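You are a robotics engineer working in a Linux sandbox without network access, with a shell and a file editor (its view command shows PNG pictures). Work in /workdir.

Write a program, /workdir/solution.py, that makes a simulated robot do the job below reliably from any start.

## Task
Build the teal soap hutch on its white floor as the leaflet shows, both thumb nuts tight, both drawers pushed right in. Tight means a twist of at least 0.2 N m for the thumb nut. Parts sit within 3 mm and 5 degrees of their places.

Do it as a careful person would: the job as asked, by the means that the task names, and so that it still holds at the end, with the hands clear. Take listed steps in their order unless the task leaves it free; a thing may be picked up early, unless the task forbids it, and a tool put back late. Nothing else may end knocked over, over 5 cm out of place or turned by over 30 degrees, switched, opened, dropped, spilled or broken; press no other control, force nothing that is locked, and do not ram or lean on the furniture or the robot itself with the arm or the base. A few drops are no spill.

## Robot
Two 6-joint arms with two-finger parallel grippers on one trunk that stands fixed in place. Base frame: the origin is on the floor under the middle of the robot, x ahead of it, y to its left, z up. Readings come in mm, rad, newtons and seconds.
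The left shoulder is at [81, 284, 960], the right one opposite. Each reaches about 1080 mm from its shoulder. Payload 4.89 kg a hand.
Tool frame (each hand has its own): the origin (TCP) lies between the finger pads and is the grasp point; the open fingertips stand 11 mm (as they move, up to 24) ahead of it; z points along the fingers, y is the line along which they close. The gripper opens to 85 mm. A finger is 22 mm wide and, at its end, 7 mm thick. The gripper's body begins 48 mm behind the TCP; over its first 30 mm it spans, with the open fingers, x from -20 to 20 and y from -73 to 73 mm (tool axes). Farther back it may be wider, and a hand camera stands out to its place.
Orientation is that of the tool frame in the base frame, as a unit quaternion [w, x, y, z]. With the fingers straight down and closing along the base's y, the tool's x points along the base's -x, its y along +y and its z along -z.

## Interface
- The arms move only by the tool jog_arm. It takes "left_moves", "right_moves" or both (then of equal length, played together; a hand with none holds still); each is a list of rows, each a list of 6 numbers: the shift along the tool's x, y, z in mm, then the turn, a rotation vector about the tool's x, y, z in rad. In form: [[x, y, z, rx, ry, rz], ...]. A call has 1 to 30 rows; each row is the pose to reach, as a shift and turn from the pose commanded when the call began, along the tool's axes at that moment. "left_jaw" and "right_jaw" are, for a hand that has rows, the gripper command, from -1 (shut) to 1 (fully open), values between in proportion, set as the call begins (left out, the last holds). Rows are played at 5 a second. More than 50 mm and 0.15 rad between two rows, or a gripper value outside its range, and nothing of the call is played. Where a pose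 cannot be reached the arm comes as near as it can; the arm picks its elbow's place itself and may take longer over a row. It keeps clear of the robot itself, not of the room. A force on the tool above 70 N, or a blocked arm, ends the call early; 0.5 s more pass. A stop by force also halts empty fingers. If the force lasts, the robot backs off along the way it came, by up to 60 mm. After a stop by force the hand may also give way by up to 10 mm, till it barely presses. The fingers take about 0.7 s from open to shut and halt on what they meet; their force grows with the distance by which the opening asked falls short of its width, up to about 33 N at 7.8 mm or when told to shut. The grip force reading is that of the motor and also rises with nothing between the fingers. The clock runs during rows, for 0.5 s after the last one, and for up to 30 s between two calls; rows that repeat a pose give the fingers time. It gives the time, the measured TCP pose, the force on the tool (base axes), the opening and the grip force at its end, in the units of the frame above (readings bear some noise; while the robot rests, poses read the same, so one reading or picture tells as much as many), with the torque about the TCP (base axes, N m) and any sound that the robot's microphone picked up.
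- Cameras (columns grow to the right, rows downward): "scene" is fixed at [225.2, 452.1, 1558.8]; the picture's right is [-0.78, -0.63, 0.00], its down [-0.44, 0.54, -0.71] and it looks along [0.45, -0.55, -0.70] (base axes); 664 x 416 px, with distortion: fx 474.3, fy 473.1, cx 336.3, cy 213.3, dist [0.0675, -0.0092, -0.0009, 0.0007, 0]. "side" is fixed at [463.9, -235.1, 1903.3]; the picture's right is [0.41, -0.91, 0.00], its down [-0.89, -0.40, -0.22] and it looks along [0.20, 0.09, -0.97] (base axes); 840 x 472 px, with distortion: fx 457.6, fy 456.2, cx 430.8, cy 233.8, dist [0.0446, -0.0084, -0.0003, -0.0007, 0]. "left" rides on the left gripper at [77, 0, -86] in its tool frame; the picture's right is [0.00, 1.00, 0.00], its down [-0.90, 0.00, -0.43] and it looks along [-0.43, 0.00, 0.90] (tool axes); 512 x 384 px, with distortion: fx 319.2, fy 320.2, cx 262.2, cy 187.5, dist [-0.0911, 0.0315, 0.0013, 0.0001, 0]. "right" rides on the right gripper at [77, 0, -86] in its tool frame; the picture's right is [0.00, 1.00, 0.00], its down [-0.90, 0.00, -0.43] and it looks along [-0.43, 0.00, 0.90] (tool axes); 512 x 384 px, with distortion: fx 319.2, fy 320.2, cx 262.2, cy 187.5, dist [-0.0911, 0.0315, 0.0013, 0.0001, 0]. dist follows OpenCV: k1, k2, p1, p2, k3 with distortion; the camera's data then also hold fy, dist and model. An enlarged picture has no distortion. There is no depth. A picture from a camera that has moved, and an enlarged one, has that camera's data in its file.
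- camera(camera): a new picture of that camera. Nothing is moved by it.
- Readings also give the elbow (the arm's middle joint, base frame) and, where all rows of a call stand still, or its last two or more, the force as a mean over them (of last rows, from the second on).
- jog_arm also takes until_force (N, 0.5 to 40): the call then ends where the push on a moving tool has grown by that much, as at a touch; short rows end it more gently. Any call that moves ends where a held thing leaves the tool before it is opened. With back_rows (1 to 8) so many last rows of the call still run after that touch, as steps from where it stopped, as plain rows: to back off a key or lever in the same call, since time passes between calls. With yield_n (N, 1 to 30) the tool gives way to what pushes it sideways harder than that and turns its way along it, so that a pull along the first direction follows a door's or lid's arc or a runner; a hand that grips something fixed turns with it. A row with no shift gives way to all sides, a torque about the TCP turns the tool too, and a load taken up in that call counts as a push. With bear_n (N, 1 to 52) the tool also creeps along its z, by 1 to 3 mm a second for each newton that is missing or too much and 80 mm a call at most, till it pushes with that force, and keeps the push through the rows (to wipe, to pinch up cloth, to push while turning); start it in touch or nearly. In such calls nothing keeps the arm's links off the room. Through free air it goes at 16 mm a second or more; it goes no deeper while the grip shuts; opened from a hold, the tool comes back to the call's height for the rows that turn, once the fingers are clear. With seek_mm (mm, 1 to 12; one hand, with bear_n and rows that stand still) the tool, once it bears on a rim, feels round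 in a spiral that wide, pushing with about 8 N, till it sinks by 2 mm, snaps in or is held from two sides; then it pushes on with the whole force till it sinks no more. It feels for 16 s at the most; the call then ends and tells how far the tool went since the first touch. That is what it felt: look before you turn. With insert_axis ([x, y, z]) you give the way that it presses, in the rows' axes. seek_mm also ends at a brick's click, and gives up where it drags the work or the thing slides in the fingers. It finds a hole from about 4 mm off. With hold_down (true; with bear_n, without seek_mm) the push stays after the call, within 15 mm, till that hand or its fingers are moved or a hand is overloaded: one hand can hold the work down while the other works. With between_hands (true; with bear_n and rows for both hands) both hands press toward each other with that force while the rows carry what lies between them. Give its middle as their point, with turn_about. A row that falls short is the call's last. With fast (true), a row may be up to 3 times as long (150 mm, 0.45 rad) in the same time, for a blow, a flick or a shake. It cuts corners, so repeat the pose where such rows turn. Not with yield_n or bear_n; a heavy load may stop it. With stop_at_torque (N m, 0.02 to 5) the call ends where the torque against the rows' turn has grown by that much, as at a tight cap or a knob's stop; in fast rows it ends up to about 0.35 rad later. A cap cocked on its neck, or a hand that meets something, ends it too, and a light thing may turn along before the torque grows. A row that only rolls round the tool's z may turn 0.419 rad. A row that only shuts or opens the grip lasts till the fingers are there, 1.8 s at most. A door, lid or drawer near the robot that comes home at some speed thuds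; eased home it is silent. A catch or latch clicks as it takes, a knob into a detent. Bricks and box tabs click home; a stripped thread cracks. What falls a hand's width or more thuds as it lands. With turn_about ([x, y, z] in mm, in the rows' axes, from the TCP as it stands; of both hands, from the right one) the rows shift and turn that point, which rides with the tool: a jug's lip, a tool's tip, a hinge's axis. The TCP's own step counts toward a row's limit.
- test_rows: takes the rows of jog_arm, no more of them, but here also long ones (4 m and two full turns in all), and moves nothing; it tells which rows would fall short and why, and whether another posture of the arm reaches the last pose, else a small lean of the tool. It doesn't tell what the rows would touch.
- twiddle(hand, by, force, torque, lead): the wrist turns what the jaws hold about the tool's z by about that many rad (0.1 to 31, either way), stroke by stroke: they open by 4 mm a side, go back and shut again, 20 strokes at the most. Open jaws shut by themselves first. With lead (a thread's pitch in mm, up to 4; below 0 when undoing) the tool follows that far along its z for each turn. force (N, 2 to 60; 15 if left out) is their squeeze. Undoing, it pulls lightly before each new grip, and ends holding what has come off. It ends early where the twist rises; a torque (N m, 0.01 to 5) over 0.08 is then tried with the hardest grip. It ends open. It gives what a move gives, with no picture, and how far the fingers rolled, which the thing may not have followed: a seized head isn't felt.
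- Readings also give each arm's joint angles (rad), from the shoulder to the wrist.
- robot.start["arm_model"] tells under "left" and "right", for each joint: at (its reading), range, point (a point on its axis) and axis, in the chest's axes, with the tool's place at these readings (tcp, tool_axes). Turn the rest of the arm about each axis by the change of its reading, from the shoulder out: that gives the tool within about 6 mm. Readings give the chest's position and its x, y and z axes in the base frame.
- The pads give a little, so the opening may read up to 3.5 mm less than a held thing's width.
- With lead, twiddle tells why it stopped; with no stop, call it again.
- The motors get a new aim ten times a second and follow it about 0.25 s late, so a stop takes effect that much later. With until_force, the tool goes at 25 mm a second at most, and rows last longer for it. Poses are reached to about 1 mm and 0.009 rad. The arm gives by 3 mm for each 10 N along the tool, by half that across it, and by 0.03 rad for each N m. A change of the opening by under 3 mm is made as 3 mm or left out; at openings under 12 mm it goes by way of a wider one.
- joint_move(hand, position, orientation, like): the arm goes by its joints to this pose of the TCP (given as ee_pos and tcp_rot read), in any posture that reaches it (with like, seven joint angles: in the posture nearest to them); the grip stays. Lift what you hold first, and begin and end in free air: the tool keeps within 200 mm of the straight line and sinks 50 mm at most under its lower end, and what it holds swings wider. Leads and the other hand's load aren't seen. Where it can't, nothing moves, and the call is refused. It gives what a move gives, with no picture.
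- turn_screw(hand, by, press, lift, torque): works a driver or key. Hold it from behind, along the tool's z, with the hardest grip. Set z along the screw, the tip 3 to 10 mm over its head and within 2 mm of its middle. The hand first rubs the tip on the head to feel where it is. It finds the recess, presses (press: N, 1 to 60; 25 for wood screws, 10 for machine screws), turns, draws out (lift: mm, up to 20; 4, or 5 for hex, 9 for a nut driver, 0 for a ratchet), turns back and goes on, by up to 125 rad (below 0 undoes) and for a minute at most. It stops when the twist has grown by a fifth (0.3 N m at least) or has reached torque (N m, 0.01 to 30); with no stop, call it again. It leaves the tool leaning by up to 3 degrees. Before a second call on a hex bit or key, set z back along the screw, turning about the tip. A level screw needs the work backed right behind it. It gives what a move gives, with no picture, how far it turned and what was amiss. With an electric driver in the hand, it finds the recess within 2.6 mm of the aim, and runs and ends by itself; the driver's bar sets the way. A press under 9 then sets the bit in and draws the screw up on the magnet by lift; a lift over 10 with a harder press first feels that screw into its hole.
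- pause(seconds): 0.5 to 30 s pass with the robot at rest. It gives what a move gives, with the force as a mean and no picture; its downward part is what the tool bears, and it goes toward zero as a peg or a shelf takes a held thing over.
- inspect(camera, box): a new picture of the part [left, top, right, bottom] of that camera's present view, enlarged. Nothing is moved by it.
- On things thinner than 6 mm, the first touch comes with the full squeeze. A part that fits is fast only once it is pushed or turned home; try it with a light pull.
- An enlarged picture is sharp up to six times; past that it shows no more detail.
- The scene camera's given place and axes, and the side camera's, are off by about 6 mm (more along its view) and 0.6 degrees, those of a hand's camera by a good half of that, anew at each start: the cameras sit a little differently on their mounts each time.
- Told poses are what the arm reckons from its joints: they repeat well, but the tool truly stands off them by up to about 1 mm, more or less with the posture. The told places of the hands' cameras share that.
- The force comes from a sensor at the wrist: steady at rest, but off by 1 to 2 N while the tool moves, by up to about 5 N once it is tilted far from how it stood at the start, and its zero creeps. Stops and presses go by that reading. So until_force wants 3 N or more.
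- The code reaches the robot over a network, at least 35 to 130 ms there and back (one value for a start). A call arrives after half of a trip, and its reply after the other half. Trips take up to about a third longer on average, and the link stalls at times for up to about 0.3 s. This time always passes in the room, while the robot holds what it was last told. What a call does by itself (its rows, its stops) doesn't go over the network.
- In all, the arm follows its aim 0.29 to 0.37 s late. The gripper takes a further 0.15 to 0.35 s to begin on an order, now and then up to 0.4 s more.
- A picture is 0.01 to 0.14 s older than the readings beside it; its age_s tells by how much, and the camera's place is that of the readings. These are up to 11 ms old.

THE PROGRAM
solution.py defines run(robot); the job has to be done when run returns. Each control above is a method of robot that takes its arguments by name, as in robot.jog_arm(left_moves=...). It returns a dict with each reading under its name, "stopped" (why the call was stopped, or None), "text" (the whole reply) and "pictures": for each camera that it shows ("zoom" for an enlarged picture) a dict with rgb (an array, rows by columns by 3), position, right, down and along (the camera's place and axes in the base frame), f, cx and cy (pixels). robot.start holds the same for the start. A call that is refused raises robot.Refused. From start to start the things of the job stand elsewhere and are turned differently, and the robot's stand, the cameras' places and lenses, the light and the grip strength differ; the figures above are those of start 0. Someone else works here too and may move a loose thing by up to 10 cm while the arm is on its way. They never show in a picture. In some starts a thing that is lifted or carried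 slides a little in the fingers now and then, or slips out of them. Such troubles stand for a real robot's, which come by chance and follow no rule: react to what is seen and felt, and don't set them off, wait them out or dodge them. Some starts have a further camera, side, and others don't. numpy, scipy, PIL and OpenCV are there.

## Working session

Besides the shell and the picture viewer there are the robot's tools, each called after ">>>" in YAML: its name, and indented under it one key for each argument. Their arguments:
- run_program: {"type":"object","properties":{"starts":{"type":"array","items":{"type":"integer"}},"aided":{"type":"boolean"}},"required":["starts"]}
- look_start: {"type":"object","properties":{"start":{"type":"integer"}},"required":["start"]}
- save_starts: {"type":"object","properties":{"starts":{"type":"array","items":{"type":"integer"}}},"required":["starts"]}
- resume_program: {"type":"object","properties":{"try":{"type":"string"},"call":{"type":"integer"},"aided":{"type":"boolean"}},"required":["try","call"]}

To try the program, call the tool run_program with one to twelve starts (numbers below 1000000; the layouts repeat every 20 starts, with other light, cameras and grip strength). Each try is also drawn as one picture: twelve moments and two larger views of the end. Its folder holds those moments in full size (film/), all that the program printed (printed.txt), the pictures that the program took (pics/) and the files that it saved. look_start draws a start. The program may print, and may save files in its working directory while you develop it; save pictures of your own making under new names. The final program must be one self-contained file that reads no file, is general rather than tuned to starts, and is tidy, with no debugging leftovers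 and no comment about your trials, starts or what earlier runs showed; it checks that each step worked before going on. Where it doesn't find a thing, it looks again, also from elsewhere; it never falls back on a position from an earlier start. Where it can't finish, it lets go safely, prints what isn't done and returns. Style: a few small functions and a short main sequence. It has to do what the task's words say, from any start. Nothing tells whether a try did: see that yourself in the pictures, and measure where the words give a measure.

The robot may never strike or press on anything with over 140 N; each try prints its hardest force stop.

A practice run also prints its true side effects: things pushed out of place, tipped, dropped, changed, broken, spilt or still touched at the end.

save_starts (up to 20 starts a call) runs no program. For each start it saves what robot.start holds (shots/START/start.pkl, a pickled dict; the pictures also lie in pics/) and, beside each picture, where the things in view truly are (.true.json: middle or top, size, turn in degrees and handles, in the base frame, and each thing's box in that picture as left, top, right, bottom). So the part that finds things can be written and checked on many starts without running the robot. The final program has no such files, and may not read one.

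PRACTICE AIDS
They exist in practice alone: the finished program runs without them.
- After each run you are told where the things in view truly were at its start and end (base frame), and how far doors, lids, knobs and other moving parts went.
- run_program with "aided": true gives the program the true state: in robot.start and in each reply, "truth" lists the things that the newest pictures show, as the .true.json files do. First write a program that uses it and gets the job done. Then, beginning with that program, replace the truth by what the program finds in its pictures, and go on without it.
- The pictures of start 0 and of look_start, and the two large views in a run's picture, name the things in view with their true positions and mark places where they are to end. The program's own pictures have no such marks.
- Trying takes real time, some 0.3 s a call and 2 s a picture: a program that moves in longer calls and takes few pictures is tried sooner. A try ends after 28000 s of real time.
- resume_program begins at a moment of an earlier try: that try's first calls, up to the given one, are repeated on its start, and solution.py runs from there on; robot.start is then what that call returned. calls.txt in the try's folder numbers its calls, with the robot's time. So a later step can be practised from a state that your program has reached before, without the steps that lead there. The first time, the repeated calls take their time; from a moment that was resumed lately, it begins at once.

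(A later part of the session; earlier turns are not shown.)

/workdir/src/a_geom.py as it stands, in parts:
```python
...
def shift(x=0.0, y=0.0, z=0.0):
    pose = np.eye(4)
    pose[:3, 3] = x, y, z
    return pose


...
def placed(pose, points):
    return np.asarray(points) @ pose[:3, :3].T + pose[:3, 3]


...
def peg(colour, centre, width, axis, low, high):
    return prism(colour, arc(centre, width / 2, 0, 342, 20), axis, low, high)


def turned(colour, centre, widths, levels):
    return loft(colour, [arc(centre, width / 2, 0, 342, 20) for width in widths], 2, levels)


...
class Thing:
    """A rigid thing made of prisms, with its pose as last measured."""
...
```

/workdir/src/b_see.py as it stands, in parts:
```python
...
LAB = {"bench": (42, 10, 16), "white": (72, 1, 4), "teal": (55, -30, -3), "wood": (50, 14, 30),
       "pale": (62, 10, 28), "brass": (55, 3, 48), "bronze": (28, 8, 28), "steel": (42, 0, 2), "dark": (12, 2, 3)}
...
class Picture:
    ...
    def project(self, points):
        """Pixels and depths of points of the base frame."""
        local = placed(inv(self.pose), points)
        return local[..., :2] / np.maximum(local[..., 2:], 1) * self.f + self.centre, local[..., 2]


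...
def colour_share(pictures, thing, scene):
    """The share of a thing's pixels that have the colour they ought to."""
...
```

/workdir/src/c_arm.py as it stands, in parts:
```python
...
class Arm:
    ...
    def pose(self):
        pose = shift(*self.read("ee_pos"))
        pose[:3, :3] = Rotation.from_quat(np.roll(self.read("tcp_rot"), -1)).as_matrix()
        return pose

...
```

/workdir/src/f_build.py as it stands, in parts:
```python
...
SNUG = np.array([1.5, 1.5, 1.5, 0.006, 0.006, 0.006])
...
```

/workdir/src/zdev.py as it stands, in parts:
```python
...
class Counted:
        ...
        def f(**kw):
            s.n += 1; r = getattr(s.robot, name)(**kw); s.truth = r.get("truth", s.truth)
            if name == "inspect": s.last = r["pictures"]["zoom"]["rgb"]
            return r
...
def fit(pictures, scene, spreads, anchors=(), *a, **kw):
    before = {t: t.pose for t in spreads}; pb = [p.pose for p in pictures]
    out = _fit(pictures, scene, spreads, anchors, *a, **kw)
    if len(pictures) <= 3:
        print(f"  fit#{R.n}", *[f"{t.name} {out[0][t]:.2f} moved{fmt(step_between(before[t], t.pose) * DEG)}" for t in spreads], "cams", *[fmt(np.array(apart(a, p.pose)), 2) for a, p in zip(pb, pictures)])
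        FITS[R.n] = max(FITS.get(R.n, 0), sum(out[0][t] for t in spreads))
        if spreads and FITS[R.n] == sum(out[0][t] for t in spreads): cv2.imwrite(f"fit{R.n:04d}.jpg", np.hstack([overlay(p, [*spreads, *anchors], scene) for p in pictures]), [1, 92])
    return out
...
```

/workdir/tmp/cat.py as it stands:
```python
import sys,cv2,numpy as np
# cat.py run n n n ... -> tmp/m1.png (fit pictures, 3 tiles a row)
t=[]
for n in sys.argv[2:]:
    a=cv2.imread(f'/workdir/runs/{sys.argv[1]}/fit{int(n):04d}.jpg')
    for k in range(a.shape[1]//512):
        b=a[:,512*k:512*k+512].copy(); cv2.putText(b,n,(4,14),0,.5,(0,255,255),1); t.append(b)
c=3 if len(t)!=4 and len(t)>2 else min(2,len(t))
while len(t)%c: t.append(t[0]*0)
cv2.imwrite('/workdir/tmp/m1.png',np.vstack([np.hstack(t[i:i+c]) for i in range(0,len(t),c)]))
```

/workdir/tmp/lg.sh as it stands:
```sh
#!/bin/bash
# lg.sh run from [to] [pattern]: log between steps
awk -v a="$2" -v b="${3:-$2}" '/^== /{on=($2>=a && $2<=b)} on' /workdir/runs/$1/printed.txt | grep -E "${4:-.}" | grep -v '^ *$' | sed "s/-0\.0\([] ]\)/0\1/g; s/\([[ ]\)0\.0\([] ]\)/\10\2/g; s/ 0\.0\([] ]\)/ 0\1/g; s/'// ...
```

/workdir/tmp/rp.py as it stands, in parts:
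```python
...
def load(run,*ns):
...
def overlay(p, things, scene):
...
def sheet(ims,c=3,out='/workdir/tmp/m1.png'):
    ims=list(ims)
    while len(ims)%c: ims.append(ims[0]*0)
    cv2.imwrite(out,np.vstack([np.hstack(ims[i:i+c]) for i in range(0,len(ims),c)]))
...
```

```bash
cd /workdir; python tmp/cat.py 022_start36 285 318; cp tmp/m1.png tmp/m2.png; python tmp/cat.py 022_start21 303 388; W=190 tmp/lg.sh 022_start36 10 | head -40
```

```text
== 10 thumb nut from call 269
 plan thumb nut: right cost 6.6 pt [0 0 4] tilt 40 lean 0 1.9s
  #270 t612 r n30 [148.8 -276.7 234.5 0.2 5.0 -177.3] {jaw: -0.04} -> [673.2 68.8 873.1] F[-0.3 2.1 -1.3] T[-0.01 0.03 -0.01] o41.2 g0  
  #271 t613 r n3 [32.1 0 38.3 0 0 0] {jaw: -0.04} -> [673.0 69.0 823.5] F[-1.2 2.0 -1.0] T[-0.05 -0.07 -0.10] o41.2 g0  
  fit#272 thumb nut 0.57 moved[0 0.6 0.1 -0.1 0 -0.1] cams [0.01 0.00]
     like 0.44
  #273 t614 r n1 [-0.4 -0.3 22.4 0.1 0 0.1]  -> [673.0 83.2 806.2] F[-0.6 2.1 -0.8] T[-0.09 -0.02 -0.03] o41.2 g0  
  #274 t617 r n10 [0 0 48.0 0 0 0] {until_force: 8} -> [673.0 114.5 769.7] F[-0.6 1.7 -0.7] T[-0.06 -0.04 -0.05] o41.2 g0  
  #275 t620 r n3 [0 0 0 0 0 0] {jaw: -1.0} -> [673.0 114.3 769.7] F[-0.3 1.2 -0.4] T[-0.03 0.00 -0.03] o26.4 g43  
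  #276 t621 r n4 [-19.3 0 -23.0 0 0 0]  -> [673.0 114.4 799.1] F[-0.7 1.9 -2.4] T[0.05 -0.04 -0.07] o26.4 g43  
  #277 t627 r n23 [120.5 -245.3 -377.5 9.3 -0.2 11.2]  -> [918.8 -220.7 1011.5] F[-0.3 1.8 -1.8] T[-0.04 0.02 -0.05] o26.4 g43  
  #278 t631 l n15 [-255.3 -338.7 70.6 -38.2 10.9 -46.5] {jaw: 1.0} -> [609.8 -128.8 1261.2] F[1.3 0.3 1.1] T[-0.04 0.23 -0.07] o85.0 g0  
  fit#280 cams [1.24 0.15] [2.45 0.08]
  fit#280 thumb nut 0.42 moved[2.1 -2.3 0 0.1 0.1 0] cams [1.17 0.03] [0.44 0.03]
     like 0.33
  fit#280 thumb nut 0.39 moved[3.3 -2.2 2.6 0.1 0.1 0] cams [1.15 0.03] [0.41 0.03]
     like 0.31
  fit#280 thumb nut 0.23 moved[0.4 1.2 2.9 0 -4.5 0] cams [1.08 0.04] [0.38 0.02]
     like 0.13
  meas#280 thumb nut held err [3.9 2.1 -1.1] rel [2.6 1.8 -0.5] tilt 0 yaw -91.0 vs goal [-12.4 1.8 43.5 0 0.2 74.9]
  #281 t634 r n4 [16.8 -12.1 22.4 0 -0.1 -0.1]  -> [930.7 -222.0 982.9] F[-0.4 2.1 -1.6] T[-0.09 -0.01 -0.09] o26.4 g43  
  #284 t638 l n13 [-71.8 334.3 154.3 38.0 -10.9 46.4] {jaw: 1.0} -> [836.7 155.7 1170.3] F[0.5 -0.3 2.1] T[0.14 0.08 -0.04] o85.0 g0  
  fit#285 cams [1.30 0.17] [2.22 0.09] [3.92 0.30]
  fit#285 thumb nut 0.41 moved[-1.7 -0.6 0.7 0.1 0 0] cams [0.73 0.06] [0.51 0.04] [0.57 0.03]
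     like 0.34
  fit#285 thumb nut 0.42 moved[-2.0 -2.2 3.3 0 0.4 0] cams [0.85 0.05] [0.41 0.03] [0.49 0.03]
     like 0.34
  fit#285 thumb nut 0.22 moved[0.3 -0.7 1.5 0 -3.9 0] cams [0.80 0.06] [0.20 0.03] [0.42 0.03]
     like 0.13
  meas#285 thumb nut held err [4.6 1.0 -0.5] rel [3.3 0.8 0.1] tilt 1 yaw -91.0 vs goal [0.3 -1.2 16.1 0 -0.2 75.1]
  #286 t641 r n2 [-1.0 0.7 1.5 0.1 0 0] {until_force: 7} -> [929.9 -220.6 982.9] F[-0.6 2.1 -1.9] T[-0.03 -0.05 -0.09] o26.4 g43  
  #287 t644 r n8 [5.8 0 6.9 0 0 0] {until_force: 7} -> [930.1 -220.7 978.5] F[0.2 1.9 -0.1] T[-0.03 0.01 -0.06] o26.4 g43 stopped in row 8 (righ): the force on the tool changed by as much as
  #288 t644 r n1 [-3.0 -0.3 -3.4 0 0.2 0.1]  -> [929.9 -220.8 982.4] F[-0.5 2.3 -2.0] T[-0.04 -0.01 -0.13] o26.4 g43  
  #289 t646 r n4 [-15.1 14.5 -23.9 0 0 0]  -> [915.4 -220.7 1010.1] F[0.1 1.4 -2.1] T[0.06 0.02 -0.06] o26.4 g43  
  fit#291 cams [1.22 0.14] [3.36 0.23]
  fit#291 thumb nut 0.43 moved[0.4 0.3 0.4 0.1 0.1 0] cams [0.98 0.04] [0.61 0.04]
     like 0.35
  fit#291 thumb nut 0.45 moved[-0.4 -1.5 3.3 0 0.3 0] cams [1.10 0.04] [0.48 0.03]
     like 0.36
  fit#291 thumb nut 0.21 moved[-0.7 0.2 3.0 0 -4.8 0] cams [1.03 0.05] [0.54 0.03]
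```

View /workdir/tmp/m2.png

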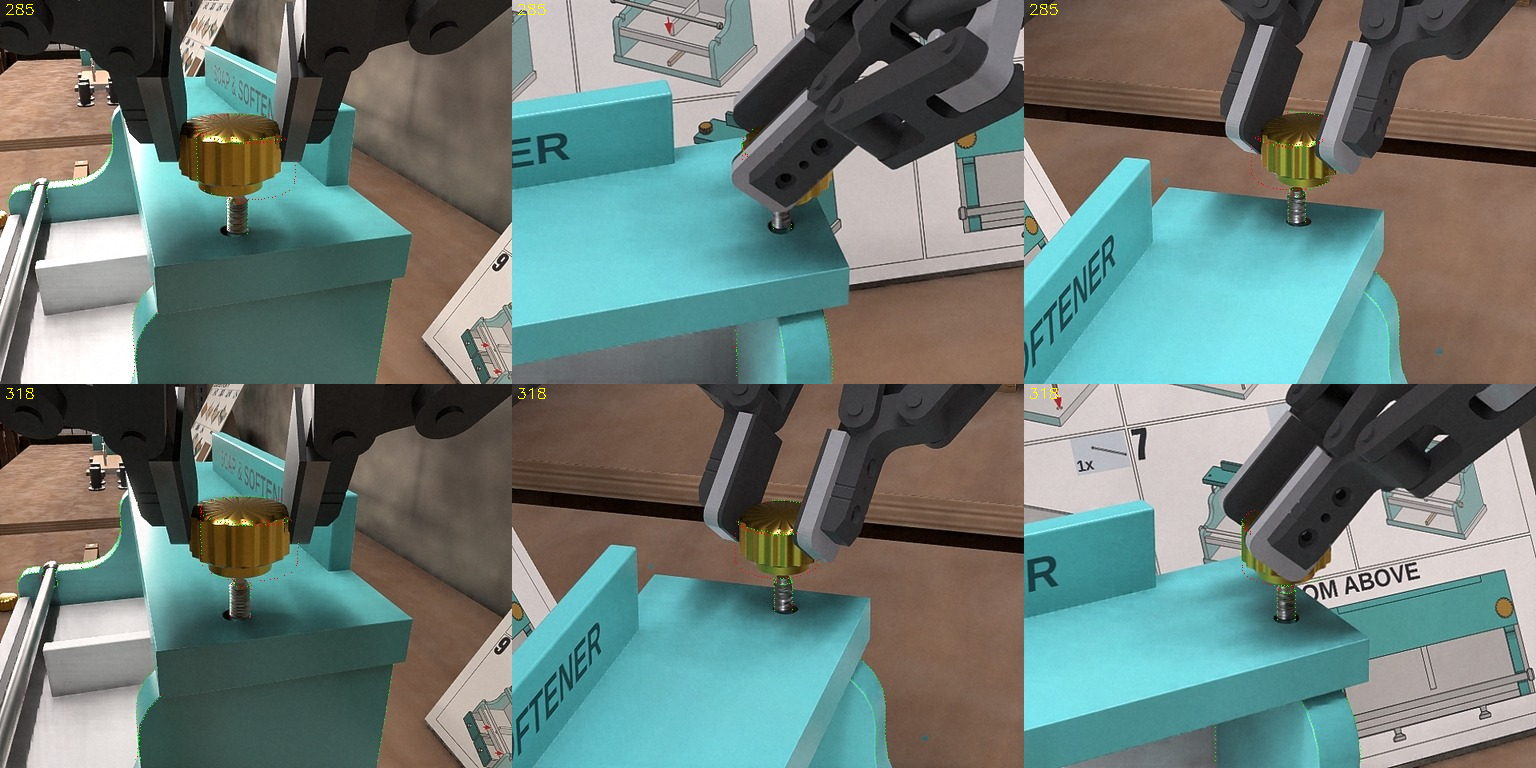

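View /workdir/tmp/m1.png

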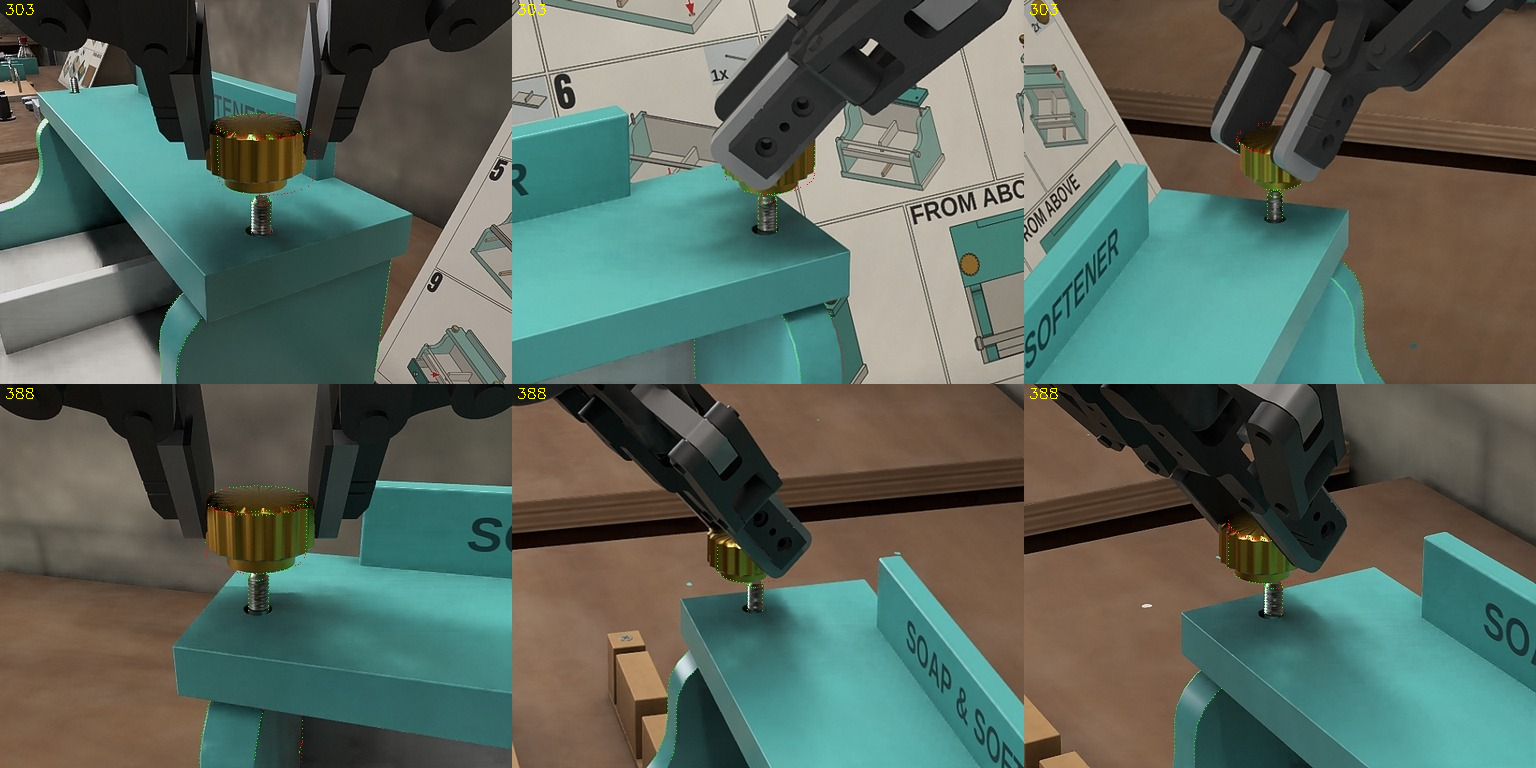

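```bash
cd /workdir/tmp; cat lib.py | head -20; cat > n1.py <<'E'
from rp import *
d=pickle.load(open('/workdir/runs/022_start21/snap0373.pkl','rb'))
print([q for q in d['truth'] if 'nut' in q['name']])
import glob
print(sorted(int(f[-8:-4]) for f in glob.glob('/workdir/runs/022_start21/snap0[234]*.pkl')))
ims=[]
for run,n in (('022_start21',301),('022_start21',386),('022_start36',283),('022_start36',272),('022_start21',372),('022_start21',373)):
    try: pics,things,hutch=load(run,n)
    except Exception as e: print(run,n,e); continue
    p=pics[0]; nuts=[t for t in things if t.name=='thumb nut']
    t=min(nuts,key=lambda t:np.linalg.norm(p.project(t.pose[:3,3]+8*Z)[0]-p.size/2))
    px,dp=p.project(t.pose[:3,3]+8*Z); s=p.f/dp; print(run,n,px,dp,s,p.f)
    h=int(22*s); u,v=px.astype(int); im=cv2.getRectSubPix(p.rgb[:,:,::-1].copy(),(2*h,2*h),(float(u),float(v)))[::-1,::-1]
    ims.append(cv2.resize(im,(484,484),interpolation=cv2.INTER_CUBIC))
sheet(ims)
E
python n1.py
```

```text
import glob,pickle,time,json,sys
for f in sorted(glob.glob('/workdir/src/[a-y]_*.py')+glob.glob('/workdir/src/[a-y][0-9]_*.py'),key=lambda f:f.replace('_','0')): exec(compile(open(f).read(),f,'exec'))
np.set_printoptions(precision=1,suppress=True,linewidth=170)
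def layout(s):
    T={}
    for f in glob.glob(f'/workdir/shots/{s}/**/*.true.json',recursive=True):
        for t in json.load(open(f))['things']: T[(t['name'],tuple(t['centre']))]=t
    return list(T.values())
FL={}
for ss,f in (((0,1,4,9,13),(850,-130)),((2,3,6,8,10,11,15),(850,-80)),((5,7,14,19),(850,-280)),((12,),(900,-180)),((16,17),(900,-80)),((18,),(900,-130))):
    for s in ss: FL[s]=f
[{'name': 'thumb nut', 'centre': [885.0, -266.0, 946.0], 'size': [27.0, 27.0, 17.0], 'yaw': -111.0, 'tilt': 0, 'foot_top_z': [938.0, 955.0]}, {'name': 'thumb nut', 'centre': [696.0, 147.0, 748.0], 'size': [27.0, 27.0, 17.0], 'yaw': 134.0, 'tilt': 0, 'foot_top_z': [740.0, 757.0]}]
[201, 202, 204, 210, 211, 213, 214, 216, 223, 224, 226, 227, 229, 238, 239, 243, 251, 252, 254, 255, 257, 263, 264, 266, 273, 274, 276, 277, 279, 286, 287, 290, 297, 298, 300, 301, 303, 308, 309, 311, 312, 314, 319, 320, 322, 323, 325, 372, 373, 375, 382, 383, 385, 386, 388, 393, 394, 396, 397, 399, 414, 415, 418, 419, 423, 424, 427, 428, 432, 433, 436, 437, 441, 442, 445, 446]
022_start21 301 [256.1 224.6] 549.1565153221081 3.3697132754850188 1850.5
022_start21 386 [260.8 218.2] 721.1692821954922 2.6465353518518593 1908.6
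022_start36 283 [247.9 220.6] 562.7484813432131 3.23697008591131 1821.6
022_start36 272 [266.4 198.8] 191.68133067892427 3.6362435378096865 697.0
022_start21 372 [253.5 219. ] 167.07343181065838 3.5798630190215825 598.1
022_start21 373 [248.4 196.6] 711.4063532862976 2.6828548707547246 1908.6
```

```bash
cd /workdir/tmp; sed -i "s/for run,n in (.*/for run,n in (('022_start21',300),('022_start21',385),('022_start36',317),('022_start36',272),('022_start21',372),('022_start21',303)):/" n1.py; python n1.py | tail -6
```

```text
022_start21 300 [251.8 232.3] 130.31403677915867 3.582883406422661 466.9
022_start21 385 [259.3 238.6] 128.09486514872714 3.7659589198981527 482.4
022_start36 317 [Errno 2] No such file or directory: '/workdir/runs/022_start36/snap0317.pkl'
022_start36 272 [266.4 198.8] 191.68133067892427 3.6362435378096865 697.0
022_start21 372 [253.5 219. ] 167.07343181065838 3.5798630190215825 598.1
022_start21 303 [252.6 220. ] 706.6876269363106 2.704306580667268 1911.1
```

View /workdir/tmp/m1.png

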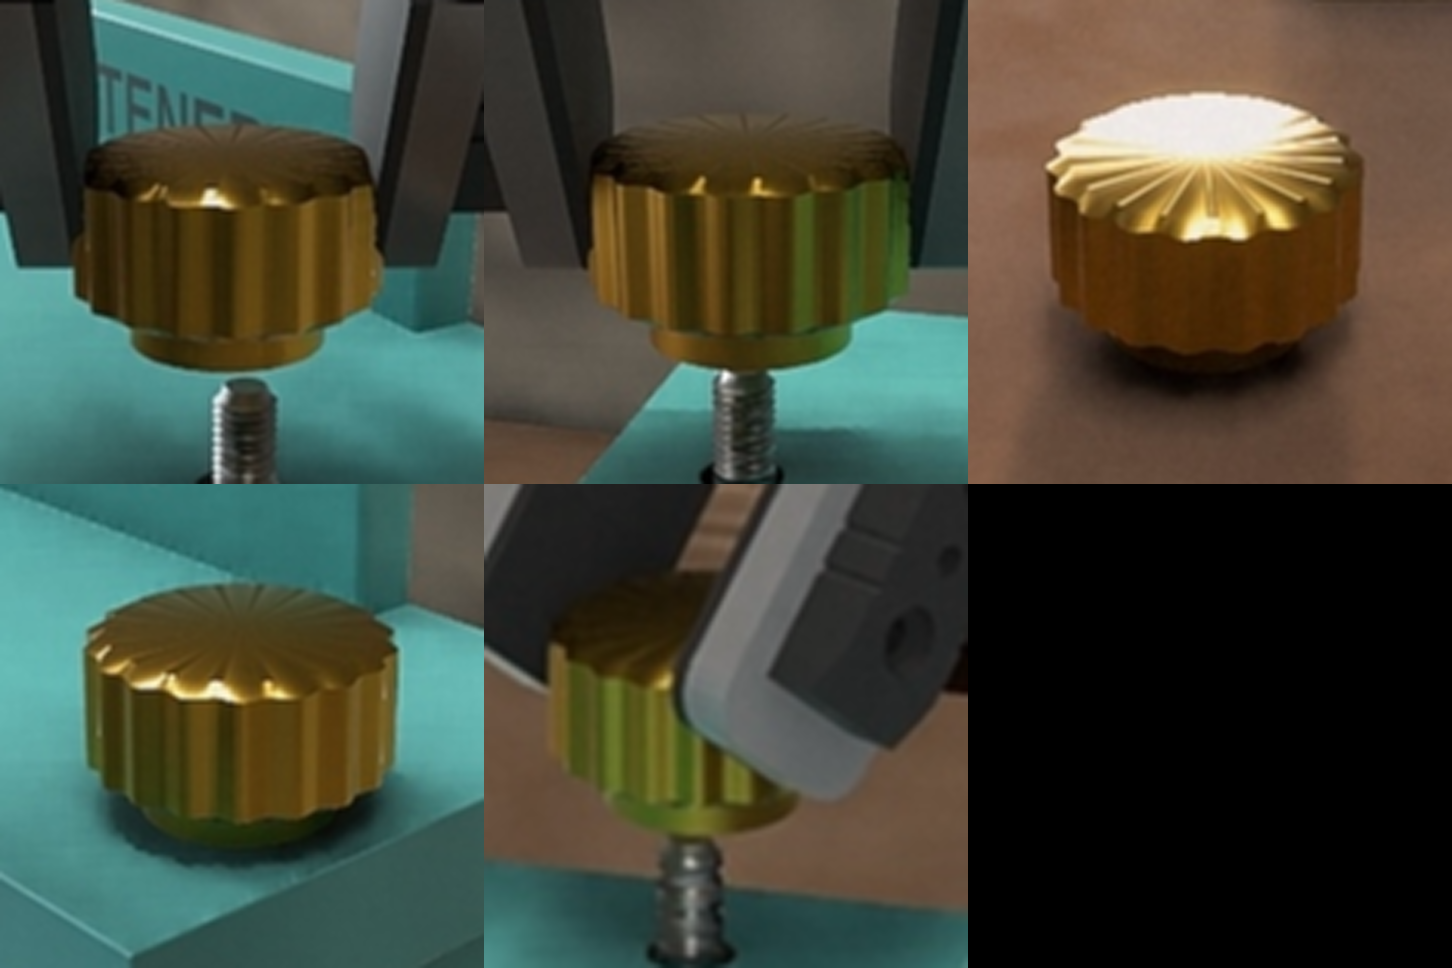

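```bash
cd /workdir/tmp; cat > n2.py <<'E'
from rp import *
import glob
def nutshape(cd,ch,ht,td,tz,hd=27): return [peg("brass",(0,0),cd,2,0,ch), turned("brass",(0,0),(hd,hd,td),(ch,ht,tz))]
sets=[('022_start21',(300,301,303)),('022_start21',(385,386,388)),('022_start36',(282,283,285)),('022_start36',(315,316,318)),('022_start21',(372,373)),('022_start21',(311,312,314))]
data=[]
for run,ns in sets:
    pics,things,hutch=load(run,*ns); d=pickle.load(open(f'/workdir/runs/{run}/snap{ns[-1]:04d}.pkl','rb'))
    nuts=[t for t in things if t.name=='thumb nut' and t not in hutch]; t=max(nuts,key=lambda t:t.pose[2,3])
    tr=min([q for q in d['truth'] if 'nut' in q['name']],key=lambda q:np.linalg.norm(q['centre']-t.pose[:3,3]))
    ch=[q for q in d['truth'] if 'cheek' in q['name']]
    me=np.mean([placed(c.pose,c.corners.mean(0))-q['centre'] for c in hutch for q in ch if q['name']==c.name],0)
    fit(pics,things,{},hutch,wobble=(2,0.003)); data.append((pics,things,hutch,t,np.array(tr['centre'])+me))
for col in ((45,5,42),):
  LAB['brass']=col
  for par in ((18,4.5,15.5,23,16.7),(17.5,4,15,22,16.5),(18,5,15.5,22,16.5),(18.5,5,16,22,17),(18,4,15.5,24,16.5)):
    out=[];ims=[]
    for pics,things,hutch,t,tr in data:
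        g=Thing('n',nutshape(*par),shift(*(tr-8.25*Z+[1,1,0]))); views=[copy.copy(p) for p in pics]; oth=[x for x in things if x is not t]
        s=fit(views,oth,{g:SNUG},[h for h in hutch if 'cheek' in h.name],wobble=(0.7,0.001))[0][g]
        out.append(f"{s:.2f} {colour_share(views,g,oth):.2f} {np.round(g.pose[:3,3]+8.25*Z-tr,1)}")
        ims.append(overlay(views[0],[g],oth))
    print(par,*out)
    if par[0]==18 and par[1]==4.5: sheet([cv2.resize(i[80:272,128:384],None,fx=2,fy=2) for i in ims])
E
python n2.py
```

```text
(18, 4.5, 15.5, 23, 16.7) 0.79 0.78 [-0.5  0.1  0.1] 0.78 0.84 [ 0.6 -0.7 -0. ] 0.68 0.78 [0.7 0.9 0.3] 0.66 0.77 [1.  1.5 0.5] 0.79 0.89 [-0.3 -0.6  0.4] 0.83 0.80 [-0.7  0.2  0.1]
(17.5, 4, 15, 22, 16.5) 0.58 0.78 [-0.8 -0.1  0.6] 0.66 0.85 [ 0.6 -0.8 -0.2] 0.44 0.78 [0.8 0.9 0.7] 0.55 0.78 [1.1 1.6 0.6] 0.68 0.89 [-0.3 -0.5  1. ] 0.65 0.79 [-0.8  0.   0.6]
(18, 5, 15.5, 22, 16.5) 0.69 0.79 [-0.5  0.  -0.2] 0.79 0.86 [ 0.7 -0.6 -0.2] 0.49 0.80 [0.8 0.8 0.2] 0.58 0.78 [1.  1.6 0.7] 0.54 0.91 [-0.4 -0.3 -0.1] 0.62 0.80 [-0.7  0.5  0.4]
(18.5, 5, 16, 22, 17) 0.75 0.78 [-0.6  0.2 -0. ] 0.85 0.84 [ 0.6 -0.7  0. ] 0.65 0.78 [0.7 0.7 0.1] 0.69 0.77 [1.  1.4 0.3] 0.72 0.88 [-0.4 -0.3  0.4] 0.76 0.79 [-0.8  0.3 -0.1]
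(18, 4, 15.5, 24, 16.5) 0.70 0.77 [-0.8  0.   0.3] 0.71 0.83 [ 0.5 -0.8  0. ] 0.59 0.77 [0.6 0.8 0.5] 0.62 0.76 [1.  1.5 0.7] 0.69 0.88 [-0.3 -0.3  0.6] 0.71 0.78 [-0.7  0.3  0.3]
```

```bash
cd /workdir; W=200 tmp/lg.sh 022_start32 6 | grep -v "like\|cams \[" | head -30;  W=200 tmp/lg.sh 022_start27 6 7 | grep -v "like\|fit#[0-9]* cams" | sed 's/ cams.*//' | head -90
```

```text
== 6 back panel from call 191
 plan back panel: right cost 14.6 pt [0 60 126] tilt 50 lean 15 2.8s
  #192 t421 l n30 [170.5 514.6 -496.3 -0.1 30.0 0]  -> [429.3 470.4 1209.3] F[-0.2 0.2 -0.5] T[-0.02 -0.02 -0.02] o29.6 g0  
  #193 t422 l n3 [8.7 0 49.2 0 0 0]  -> [429.6 470.3 1159.8] F[-0.7 -0.1 0.3] T[0.02 -0.07 0.00] o29.6 g0  
  #194 t429 r n29 [-193.6 302.1 328.8 5.6 44.1 -143.4] {jaw: -0.53} -> [760.2 235.7 939.1] F[-3.3 -2.7 1.5] T[0.21 -0.12 0.31] o20.3 g0  
  #196 t430 r n1 [1.1 0 22.7 0.1 0 -0.1]  -> [778.2 235.4 926.1] F[-3.2 -2.1 1.0] T[0.14 -0.20 0.23] o20.3 g0  
  #197 t433 r n10 [0 0 48.0 0 0 0] {until_force: 8} -> [815.6 235.0 894.9] F[-3.6 -2.8 0.6] T[0.20 -0.27 0.31] o20.3 g0  
  #198 t435 r n3 [0 0 0 0 0 0] {jaw: -1.0} -> [815.6 234.9 894.8] F[-3.5 -2.9 0.5] T[0.18 -0.27 0.31] o6.1 g21  
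  #199 t437 r n5 [34.4 0 -29.0 0 0 0]  -> [815.1 235.3 939.6] F[-3.2 -2.0 -1.4] T[0.16 -0.21 0.21] o6.1 g21  
  #200 t444 r n30 [220.4 255.6 -164.2 -22.7 -33.7 121.0]  -> [831.4 -20.3 1213.7] F[-1.1 -2.0 -0.7] T[0.17 -0.07 0.04] o6.1 g21  
  #201 t451 r n30 [177.3 -157.2 2.9 -43.8 18.1 145.6]  -> [892.3 -244.0 1169.0] F[-0.6 -3.6 -1.1] T[0.13 -0.02 -0.01] o6.1 g21  
  #202 t452 r n3 [-57.6 12.2 41.2 0 0 0]  -> [922.7 -250.4 1103.4] F[-1.3 -4.1 -0.5] T[0.12 -0.09 -0.05] o6.1 g21  
  #203 t458 l n26 [-323.9 -535.8 60.5 11.3 -23.0 28.1] {jaw: 1.0} -> [759.2 -65.4 1155.9] F[-0.9 0.1 -0.2] T[-0.03 -0.13 0.00] o85.0 g0  
  meas#205 back panel held err [-0.2 1.0 0.5] rel [-0.1 0.5 0.5] tilt 15 yaw 90.0 vs goal [-13.1 1.5 202.0 23.2 0 -178.3]
  #206 t461 r n5 [-25.5 6.5 18.8 -0.2 0 0]  -> [937.3 -252.4 1075.3] F[-1.0 -3.7 -0.1] T[0.04 -0.04 -0.05] o6.1 g21  
  #209 t464 l n9 [-1.5 193.4 79.6 28.7 -11.4 34.7] {jaw: 1.0} -> [895.1 79.5 1091.2] F[-1.2 0 -1.2] T[-0.16 -0.14 0.12] o85.0 g0  
  meas#210 back panel held err [0.2 1.2 0.6] rel [0.4 0.7 0.7] tilt 15 yaw 90.0 vs goal [2.5 -0.1 173.2 -23.3 -0.2 178.2]
  #211 t466 r n1 [0.6 0.2 -0.2 -0.1 -0.1 0] {until_force: 7} -> [937.3 -252.3 1075.7] F[-0.9 -3.4 0.1] T[0.02 -0.02 -0.05] o6.1 g21  
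  #212 t468 r n8 [-7.0 -2.5 5.9 0 0 0] {until_force: 7} -> [936.9 -252.1 1067.4] F[-0.8 -2.8 2.7] T[0.04 -0.02 0.05] o6.1 g21  
  #213 t470 r n4 [-0.9 -3.4 0.7 0 0 0] {until_force: 7} -> [934.3 -252.1 1066.4] F[-0.9 -2.7 4.6] T[0.08 -0.34 -0.03] o6.1 g21  
  #214 t473 r n3 [0 0 0 0 0 0] {jaw: -0.11} -> [934.3 -252.0 1066.4] F[-1.2 -3.3 0.7] T[0.17 -0.08 -0.06] o38.1 g0  
  #215 t479 r n27 [-1.2 42.3 1.3 -9.7 0.1 -11.5] {until_force: 5} -> [975.7 -252.2 1074.1] F[-1.2 -3.1 0.5] T[0.15 -0.09 -0.01] o38.1 g0  
  meas#217 back panel free err [-85.4 -69.5 85.6] rel [-87.7 1.0 51.6] tilt 94 yaw 125.0 vs goal [1.7 0 1.4 0 0.2 0.1]
  #218 t483 r n9 [0 0 -40.0 0 0 0] {until_force: 5} -> [961.8 -282.8 1095.8] F[-1.0 -3.5 0.8] T[0.17 -0.03 0.01] o38.1 g0  
  meas#220 back panel free err [-69.7 -67.6 84.4] rel [-72.5 38.4 12.0] tilt 94 yaw 125.0 vs goal [16.9 1.1 0.2 -0.6 0.6 -0.5]
the back panel is not where it was put
  #221 t487 r n9 [0 0 -45.0 0 0 0] {until_force: 5} -> [947.1 -317.1 1120.6] F[-0.8 -3.1 0.4] T[0.16 -0.05 0.03] o38.1 g0  
  #222 t491 l n14 [171.2 -207.5 -273.7 -36.5 28.6 -66.5] {jaw: 1.0} -> [613.2 330.2 1159.9] F[-0.4 -0.3 -0.3] T[0.06 -0.07 0.02] o85.0 g0  
  #223 t495 r n16 [190.1 -269.1 -88.3 51.2 -24.7 -75.6] {jaw: 1.0} -> [612.9 -260.2 1159.6] F[-0.4 -0.1 0.3] T[0.01 -0.06 0.02] o85.0 g0  
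  #226 t498 r n10 [-0.2 -299.9 -0.1 0 0 0] {jaw: 1.0} -> [612.8 -559.6 1160.3] F[-0.6 -0.3 0.6] T[0.03 -0.08 0.01] o85.0 g0  
== 6 back panel from call 178
 plan back panel: right cost 5.4 pt [0 0 126] tilt 40 lean 9 9.6s
  #179 t420 l n11 [277.2 139.6 -65.6 -16.8 22.1 -42.1]  -> [430.6 469.8 1160.5] F[1.0 -0.4 0.5] T[0.08 0.10 0.00] o85.0 g0  
  #180 t427 r n30 [22.1 279.6 -78.0 -15.8 0.1 179.2] {jaw: -0.53} -> [781.8 134.6 1001.4] F[-0.7 -1.5 0.1] T[0.19 -0.04 0.13] o20.5 g0  
  #181 t428 r n3 [-32.1 0 38.3 0 0 0] {jaw: -0.53} -> [781.7 134.5 951.7] F[-1.1 -1.4 0.4] T[0.19 -0.05 0.12] o20.5 g0  
  fit#182 back panel 0.97 moved[1.5 0 0 0 0.1 0]
  #183 t430 r n1 [-0.2 -2.1 22.4 0 0 -0.1]  -> [795.9 137.1 934.3] F[-1.0 -1.3 0.4] T[0.19 -0.04 0.13] o20.5 g0  
  #184 t432 r n10 [0 0 48.0 0 0 0] {until_force: 8} -> [827.0 137.0 897.7] F[-1.1 -1.3 0.1] T[0.17 -0.09 0.13] o20.5 g0  
  #185 t434 r n3 [0 0 0 0 0 0] {jaw: -1.0} -> [827.1 136.7 897.5] F[-1.1 -2.6 0.5] T[0.05 -0.05 0.15] o5.9 g28  
  #186 t436 r n5 [28.9 0.1 -34.5 0 0 0]  -> [827.1 136.8 942.1] F[-1.2 -1.5 -1.5] T[0.19 -0.10 0.13] o5.9 g28  
  #187 t443 r n30 [166.5 238.4 -157.8 -25.0 -29.5 138.7]  -> [853.9 -101.8 1170.1] F[-0.5 -1.7 -1.1] T[0.16 0.02 0.03] o5.9 g28  
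  #188 t449 r n28 [115.2 -159.8 16.8 -26.7 18.2 130.5]  -> [887.0 -287.4 1109.5] F[0.7 -2.9 -1.0] T[0.26 0.10 0.09] o5.9 g28  
  #189 t456 l n30 [-208.5 -678.9 93.3 7.0 -35.2 13.5] {jaw: 1.0} -> [650.7 -209.1 1104.7] F[2.2 0.7 -0.4] T[-0.10 0.15 -0.12] o85.0 g0  
  #190 t457 l n1 [0 0 0 0 0 0] {jaw: 1.0} -> [651.0 -208.8 1104.4] F[2.6 0.9 -0.1] T[-0.12 0.22 -0.14] o85.0 g0  
  fit#192 back panel 0.85 moved[-0.2 -1.5 1.0 0 0.1 0.1]
  meas#192 back panel held err [-1.5 1.2 0.8] rel [-0.2 0 0.6] tilt 9 yaw 90.0 vs goal [-12.8 1.6 201.4 14.1 0.5 -179.0]
  #193 t460 r n5 [-20.8 10.3 22.7 0 -0.1 0.2]  -> [902.4 -288.1 1080.8] F[0.5 -2.9 -1.3] T[0.29 0.06 0.09] o5.9 g28  
  #196 t463 l n13 [-89.8 234.4 110.7 42.7 0 42.1] {jaw: 1.0} -> [848.7 -18.8 1090.9] F[1.3 2.8 -0.3] T[-0.29 0.09 -0.21] o85.0 g0  
  fit#197 back panel 0.80 moved[0.2 0.4 -0.6 0 0 -0.1]
  fit#197 back panel 0.80 moved[-0.2 0.3 2.4 0 0 -0.1]
  fit#197 back panel 0.87 moved[-2.0 0.2 14.2 0 0 -0.1]
  meas#197 back panel held err [-1.5 1.1 0.7] rel [-0.1 -0.1 0.5] tilt 9 yaw 90.0 vs goal [2.3 0.4 172.3 -14.1 -0.6 179.3]
  #198 t466 r n1 [0.9 0.3 -0.3 0 0 0] {until_force: 7} -> [902.3 -287.8 1081.3] F[0.2 -2.9 -1.2] T[0.29 0.03 0.07] o5.9 g28  
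  #199 t469 r n8 [-6.0 -1.5 7.2 0 0 0] {until_force: 7} -> [902.3 -287.5 1073.6] F[0.2 -2.3 3.8] T[0.05 0.10 0.11] o5.9 g28  
  #200 t470 r n4 [-1.0 -3.3 1.1 0 0 0] {until_force: 7} -> [899.8 -288.5 1073.2] F[2.1 -1.9 4.0] T[0.29 -0.22 0.12] o5.9 g28  
  #201 t473 r n3 [0 0 0 0 0 0] {jaw: -0.11} -> [899.7 -288.6 1073.2] F[0.4 -2.4 0.2] T[0.25 0.07 0.09] o38.1 g0  
  #202 t479 r n27 [1.4 29.2 -1.5 -11.5 0 -9.6] {until_force: 5} -> [928.0 -287.9 1076.1] F[0.5 -3.1 -0.1] T[0.34 0.06 0.16] o38.1 g0  
  fit#204 back panel 0.39 moved[1.7 0 -1.1 -0.1 0.3 -0.1]
  fit#204 back panel 0.92 moved[2.2 -1.4 0.8 0 -1.6 -0.1]
  meas#204 back panel free err [-1.1 -0.2 1.2] rel [0.2 -1.4 1.1] tilt 2 yaw 90.0 vs goal [2.2 -1.4 165.8 0 -1.6 -0.1]
  #205 t486 r n27 [3.5 -28.8 -4.3 11.5 0 9.6] {until_force: 5} -> [899.5 -288.1 1069.5] F[0.6 -2.7 -0.2] T[0.32 0.08 0.11] o38.1 g0  
  #206 t488 r n3 [0 0 0 0 0 0] {jaw: -1.0} -> [899.7 -288.0 1069.2] F[1.5 -2.3 -0.1] T[0.25 0.05 0.18] o5.9 g28  
  #207 t489 r n1 [0 0 0 0 0 0]  -> [899.7 -288.0 1069.2] F[1.5 -2.5 -0.1] T[0.27 0.05 0.19] o5.9 g28  
  #208 t490 r n1 [1.0 3.3 -1.1 0 0 0]  -> [901.8 -287.9 1071.0] F[-0.2 -2.8 -0.5] T[0.35 0.14 0.00] o5.9 g28  
  #209 t491 r n2 [6.0 1.5 -7.2 0 0 0]  -> [902.2 -287.8 1080.9] F[0.9 -2.7 -2.0] T[0.35 0.09 0.11] o5.9 g28  
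  #210 t493 r n4 [19.3 -10.4 -23.0 0 0 0]  -> [887.0 -287.9 1109.0] F[0.8 -2.7 -1.6] T[0.33 0.10 0.10] o5.9 g28  
  fit#212 back panel 0.94 moved[-0.2 0.2 1.8 -0.5 0.1 -0.1]
  meas#212 back panel held err [-1.9 0.9 -0.5] rel [-0.6 0.2 -0.7] tilt 9 yaw 90.0 vs goal [-12.9 -0.5 202.1 -14.4 -0.9 179.3]
  #213 t495 r n5 [-19.3 10.4 25.3 0.1 -0.5 -0.1]  -> [902.8 -286.2 1079.6] F[0.9 -2.7 -1.0] T[0.25 0.11 0.10] o5.9 g28  
  #216 t498 l n10 [-54.9 -190.0 56.1 -32.1 0 -31.6] {jaw: 1.0} -> [685.8 -144.2 1090.9] F[3.1 0.8 0.1] T[-0.07 0.29 -0.21] o85.0 g0  
  fit#217 back panel 0.91 moved[-0.2 -0.6 0.2 -0.3 0.1 0.1]
  meas#217 back panel held err [-0.5 1.2 1.1] rel [0.8 0.5 1.0] tilt 9 yaw 90.0 vs goal [1.9 0.7 172.7 -13.8 -0.7 179.4]
  #218 t501 r n2 [-0.3 -0.4 0.2 0 -0.3 0.1] {until_force: 7} -> [902.5 -286.5 1079.3] F[0.7 -3.4 -1.5] T[0.36 0.09 0.10] o5.9 g28  
  #219 t503 r n8 [-5.9 -1.5 7.3 0 0 0] {until_force: 7} -> [902.0 -286.9 1069.9] F[-0.5 -2.6 -1.2] T[0.30 0.10 0.10] o5.9 g28  
  #220 t505 r n4 [-1.0 -3.3 1.2 0 0 0] {until_force: 7} -> [899.7 -286.5 1068.6] F[2.8 -2.7 -0.9] T[0.23 -0.18 0.18] o5.9 g29  
  #221 t506 r n3 [0 0 0 0 0 0] {jaw: -0.11} -> [899.4 -286.2 1067.4] F[0.7 -2.2 0.2] T[0.22 0.08 0.07] o38.1 g0  
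  #222 t512 r n27 [1.4 29.4 -1.7 -11.6 0 -9.5] {until_force: 5} -> [927.5 -286.2 1074.0] F[0.5 -2.7 -0.1] T[0.30 0.05 0.14] o38.1 g0  
  fit#224 back panel 0.96 moved[0 0 -0.5 0.1 -0.1 -0.1]
  meas#224 back panel free err [-1.2 2.0 -0.1] rel [-0.4 0.8 -0.2] tilt 0 yaw 90.0 vs goal [0 0 -0.5 0.1 -0.1 -0.1]
  #225 t516 r n9 [0 0 -40.0 0 0 0] {until_force: 5} -> [915.5 -311.9 1102.6] F[0.7 -2.5 -0.1] T[0.28 0.07 0.16] o38.1 g0  
  fit#227 back panel 0.94 moved[0.1 0 0 0.1 -0.2 -0.1]
  meas#227 back panel free err [-1.2 2.0 0.4] rel [-0.4 0.8 0.2] tilt 0 yaw 90.0 vs goal [0.1 0 0 0.1 -0.2 -0.1]
== 7 shelf from call 227
 plan shelf: right cost 1.2 pt [0 0 13] tilt 10 lean 0 0.1s
  #228 t521 r n20 [-381.2 -120.1 -17.0 40.5 -20.0 -80.8] {jaw: -0.46} -> [896.8 -617.3 844.8] F[-0.4 -1.5 0.6] T[0.22 -0.04 0.04] o22.9 g0  
  fit#229 shelf 0.91 moved[0.6 0 -0.1 0 0.1 0]
  #230 t523 r n1 [-0.9 -0.1 21.8 0 0 0]  -> [901.1 -617.2 823.9] F[-0.8 -1.0 0.2] T[0.15 -0.10 0.02] o22.9 g0  
  #231 t525 r n10 [0 0 48.0 0 0 0] {until_force: 8} -> [909.6 -617.5 776.1] F[-0.4 -0.9 0.5] T[0.15 -0.03 0.03] o22.9 g0  
  #232 t527 r n3 [0 0 0 0 0 0] {jaw: -1.0} -> [909.6 -617.4 776.2] F[-1.2 -0.5 0.9] T[0.10 -0.20 0.03] o8.7 g29  
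  #233 t529 r n4 [-5.2 0 -29.6 0 0 0]  -> [909.6 -617.5 806.6] F[-0.6 -0.8 -2.5] T[0.14 -0.09 0.02] o8.7 g29  
  #234 t535 l n28 [321.6 404.1 -425.1 -14.1 34.7 -27.0]  -> [429.6 469.7 1160.8] F[2.1 -0.2 0.7] T[0.06 0.31 -0.01] o85.0 g0  
  #235 t542 r n30 [232.5 336.7 -120.9 -0.2 0 -0.4]  -> [662.2 -279.3 885.9] F[-0.3 -0.9 -1.8] T[0.14 -0.03 0.03] o8.7 g29  
  #236 t547 l n21 [-294.4 -480.7 194.1 42.5 -27.7 80.7] {jaw: 1.0} -> [753.2 -11.4 1019.2] F[1.6 3.7 -0.4] T[-0.40 0.13 -0.19] o85.0 g0  
  fit#238 shelf 0.94 moved[-0.4 0.2 0.8 0.1 0 0]
  meas#238 shelf held err [-0.7 0.4 0.1] rel [0.1 -0.8 0] tilt 0 yaw -90.0 vs goal [-179.0 -0.7 32.3 0.2 0.3 -0.1]
  #239 t550 r n5 [-10.3 -0.1 30.8 0.1 -0.1 0]  -> [677.5 -279.1 857.6] F[-0.9 -1.0 -1.4] T[0.15 -0.09 0.03] o8.7 g29  
  #242 t554 l n14 [-80.2 -324.8 27.7 -42.8 0 -42.1] {jaw: 1.0} -> [428.8 -86.6 1058.2] F[3.3 0.9 -0.2] T[-0.08 0.27 -0.24] o85.0 g0  
  fit#243 shelf 0.97 moved[-0.6 1.5 0.1 -0.1 -0.1 -0.1]
  meas#243 shelf held err [-0.9 1.6 0.8] rel [-0.1 0.5 0.7] tilt 0 yaw -90.0 vs goal [-164.0 1.4 4.0 -0.1 -0.1 -0.1]
  #244 t556 r n2 [-0.8 -1.5 0.3 -0.1 0.1 -0.1] {until_force: 7} -> [678.4 -280.8 857.2] F[-1.0 -1.1 -1.7] T[0.16 -0.12 0.02] o8.7 g28  
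  #245 t559 r n10 [-15.8 0 2.7 0 0 0] {until_force: 7} -> [692.9 -280.5 857.9] F[-6.5 -0.3 -1.2] T[0.02 -0.06 -0.62] o9.3 g29  
  #246 t565 r n28 [-135.0 0 23.5 0 0 0] {until_force: 7} -> [832.0 -280.2 857.0] F[-1.6 -1.0 -1.8] T[0.15 -0.21 0.03] o8.7 g28  
  #247 t568 r n9 [-9.9 0 1.7 0 0 0] {until_force: 7} -> [841.6 -280.3 857.8] F[-1.2 -1.6 -2.1] T[0.21 -0.17 0.04] o8.7 g29  
  #248 t569 r n4 [0.7 0 3.9 0 0 0] {until_force: 7} -> [842.0 -280.3 854.5] F[-1.3 -1.0 -0.5] T[0.27 -0.10 0.03] o8.7 g29  
  #249 t571 r n12 [2.4 0 13.8 0 0 0] {until_force: 4} -> [841.9 -280.4 851.5] F[-0.7 -1.1 0.3] T[0.39 0.00 0.01] o9.3 g30 stopped in row 5 (righ): the force on the tool changed by as much as  
  #250 t573 r n3 [0 0 0 0 0 0] {jaw: -0.46} -> [841.8 -280.3 851.7] F[-1.0 -0.8 0.5] T[0.12 -0.13 0.00] o23.6 g0  
  #251 t575 r n9 [0 0 -40.0 0 0 0] {until_force: 5} -> [835.0 -280.0 890.7] F[-0.8 -1.1 0] T[0.17 -0.10 0.03] o23.6 g0  
  fit#253 shelf 0.42 moved[-5.3 -0.7 1.0 0.2 -0.1 -0.8]
  fit#253 shelf 0.38 moved[-7.1 -3.5 6.3 -0.6 -0.8 -0.3]
  meas#253 shelf free err [-5.2 0.4 30.8] rel [-3.8 -9.7 31.2] tilt 14 yaw -90.0 vs goal [-5.3 -0.7 1.0 0.2 -0.1 -0.8]
 plan shelf: right cost 0.8 pt [0 0 13] tilt 0 lean 0 0.0s
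  #254 t578 r n3 [-7.2 1.3 -34.8 0.4 9.4 0.9] {jaw: -0.46} -> [835.7 -279.3 926.7] F[-1.2 -1.2 0.1] T[0.18 -0.16 -0.01] o23.6 g0  
  fit#255 shelf 0.64 moved[3.8 -0.3 0.2 -0.2 0.1 0.8]
  #256 t579 r n1 [-4.3 -0.1 21.8 0.1 0.2 -0.8]  -> [840.6 -279.6 905.1] F[-0.8 -1.0 0.3] T[0.16 -0.12 0.01] o23.6 g0  
  #257 t582 r n10 [0 0 48.0 0 0 0] {until_force: 8} -> [840.4 -279.5 856.6] F[-0.4 -1.4 0.1] T[0.21 -0.06 0.01] o23.6 g0  
  #258 t584 r n3 [0 0 0 0 0 0] {jaw: -1.0} -> [840.4 -279.5 856.7] F[-0.2 -1.5 0.2] T[0.23 -0.03 0.01] o0.0 g24  
  #259 t586 r n3 [0 0 0 0 0 0] {jaw: -0.46} -> [840.4 -279.5 856.7] F[-0.5 -1.0 0.2] T[0.14 -0.07 0.02] o22.9 g0  
the fingers missed the shelf
  #260 t589 r n10 [0 0 -45.0 0 0 0] {until_force: 5} -> [840.3 -279.5 902.3] F[-0.7 -1.4 0] T[0.20 -0.09 -0.01] o22.9 g0  
  #261 t593 l n16 [-38.3 453.0 -106.9 -14.6 32.5 -26.7] {jaw: 1.0} -> [613.5 329.9 1160.8] F[1.5 -0.5 0.7] T[0.06 0.21 0.03] o85.0 g0  
```

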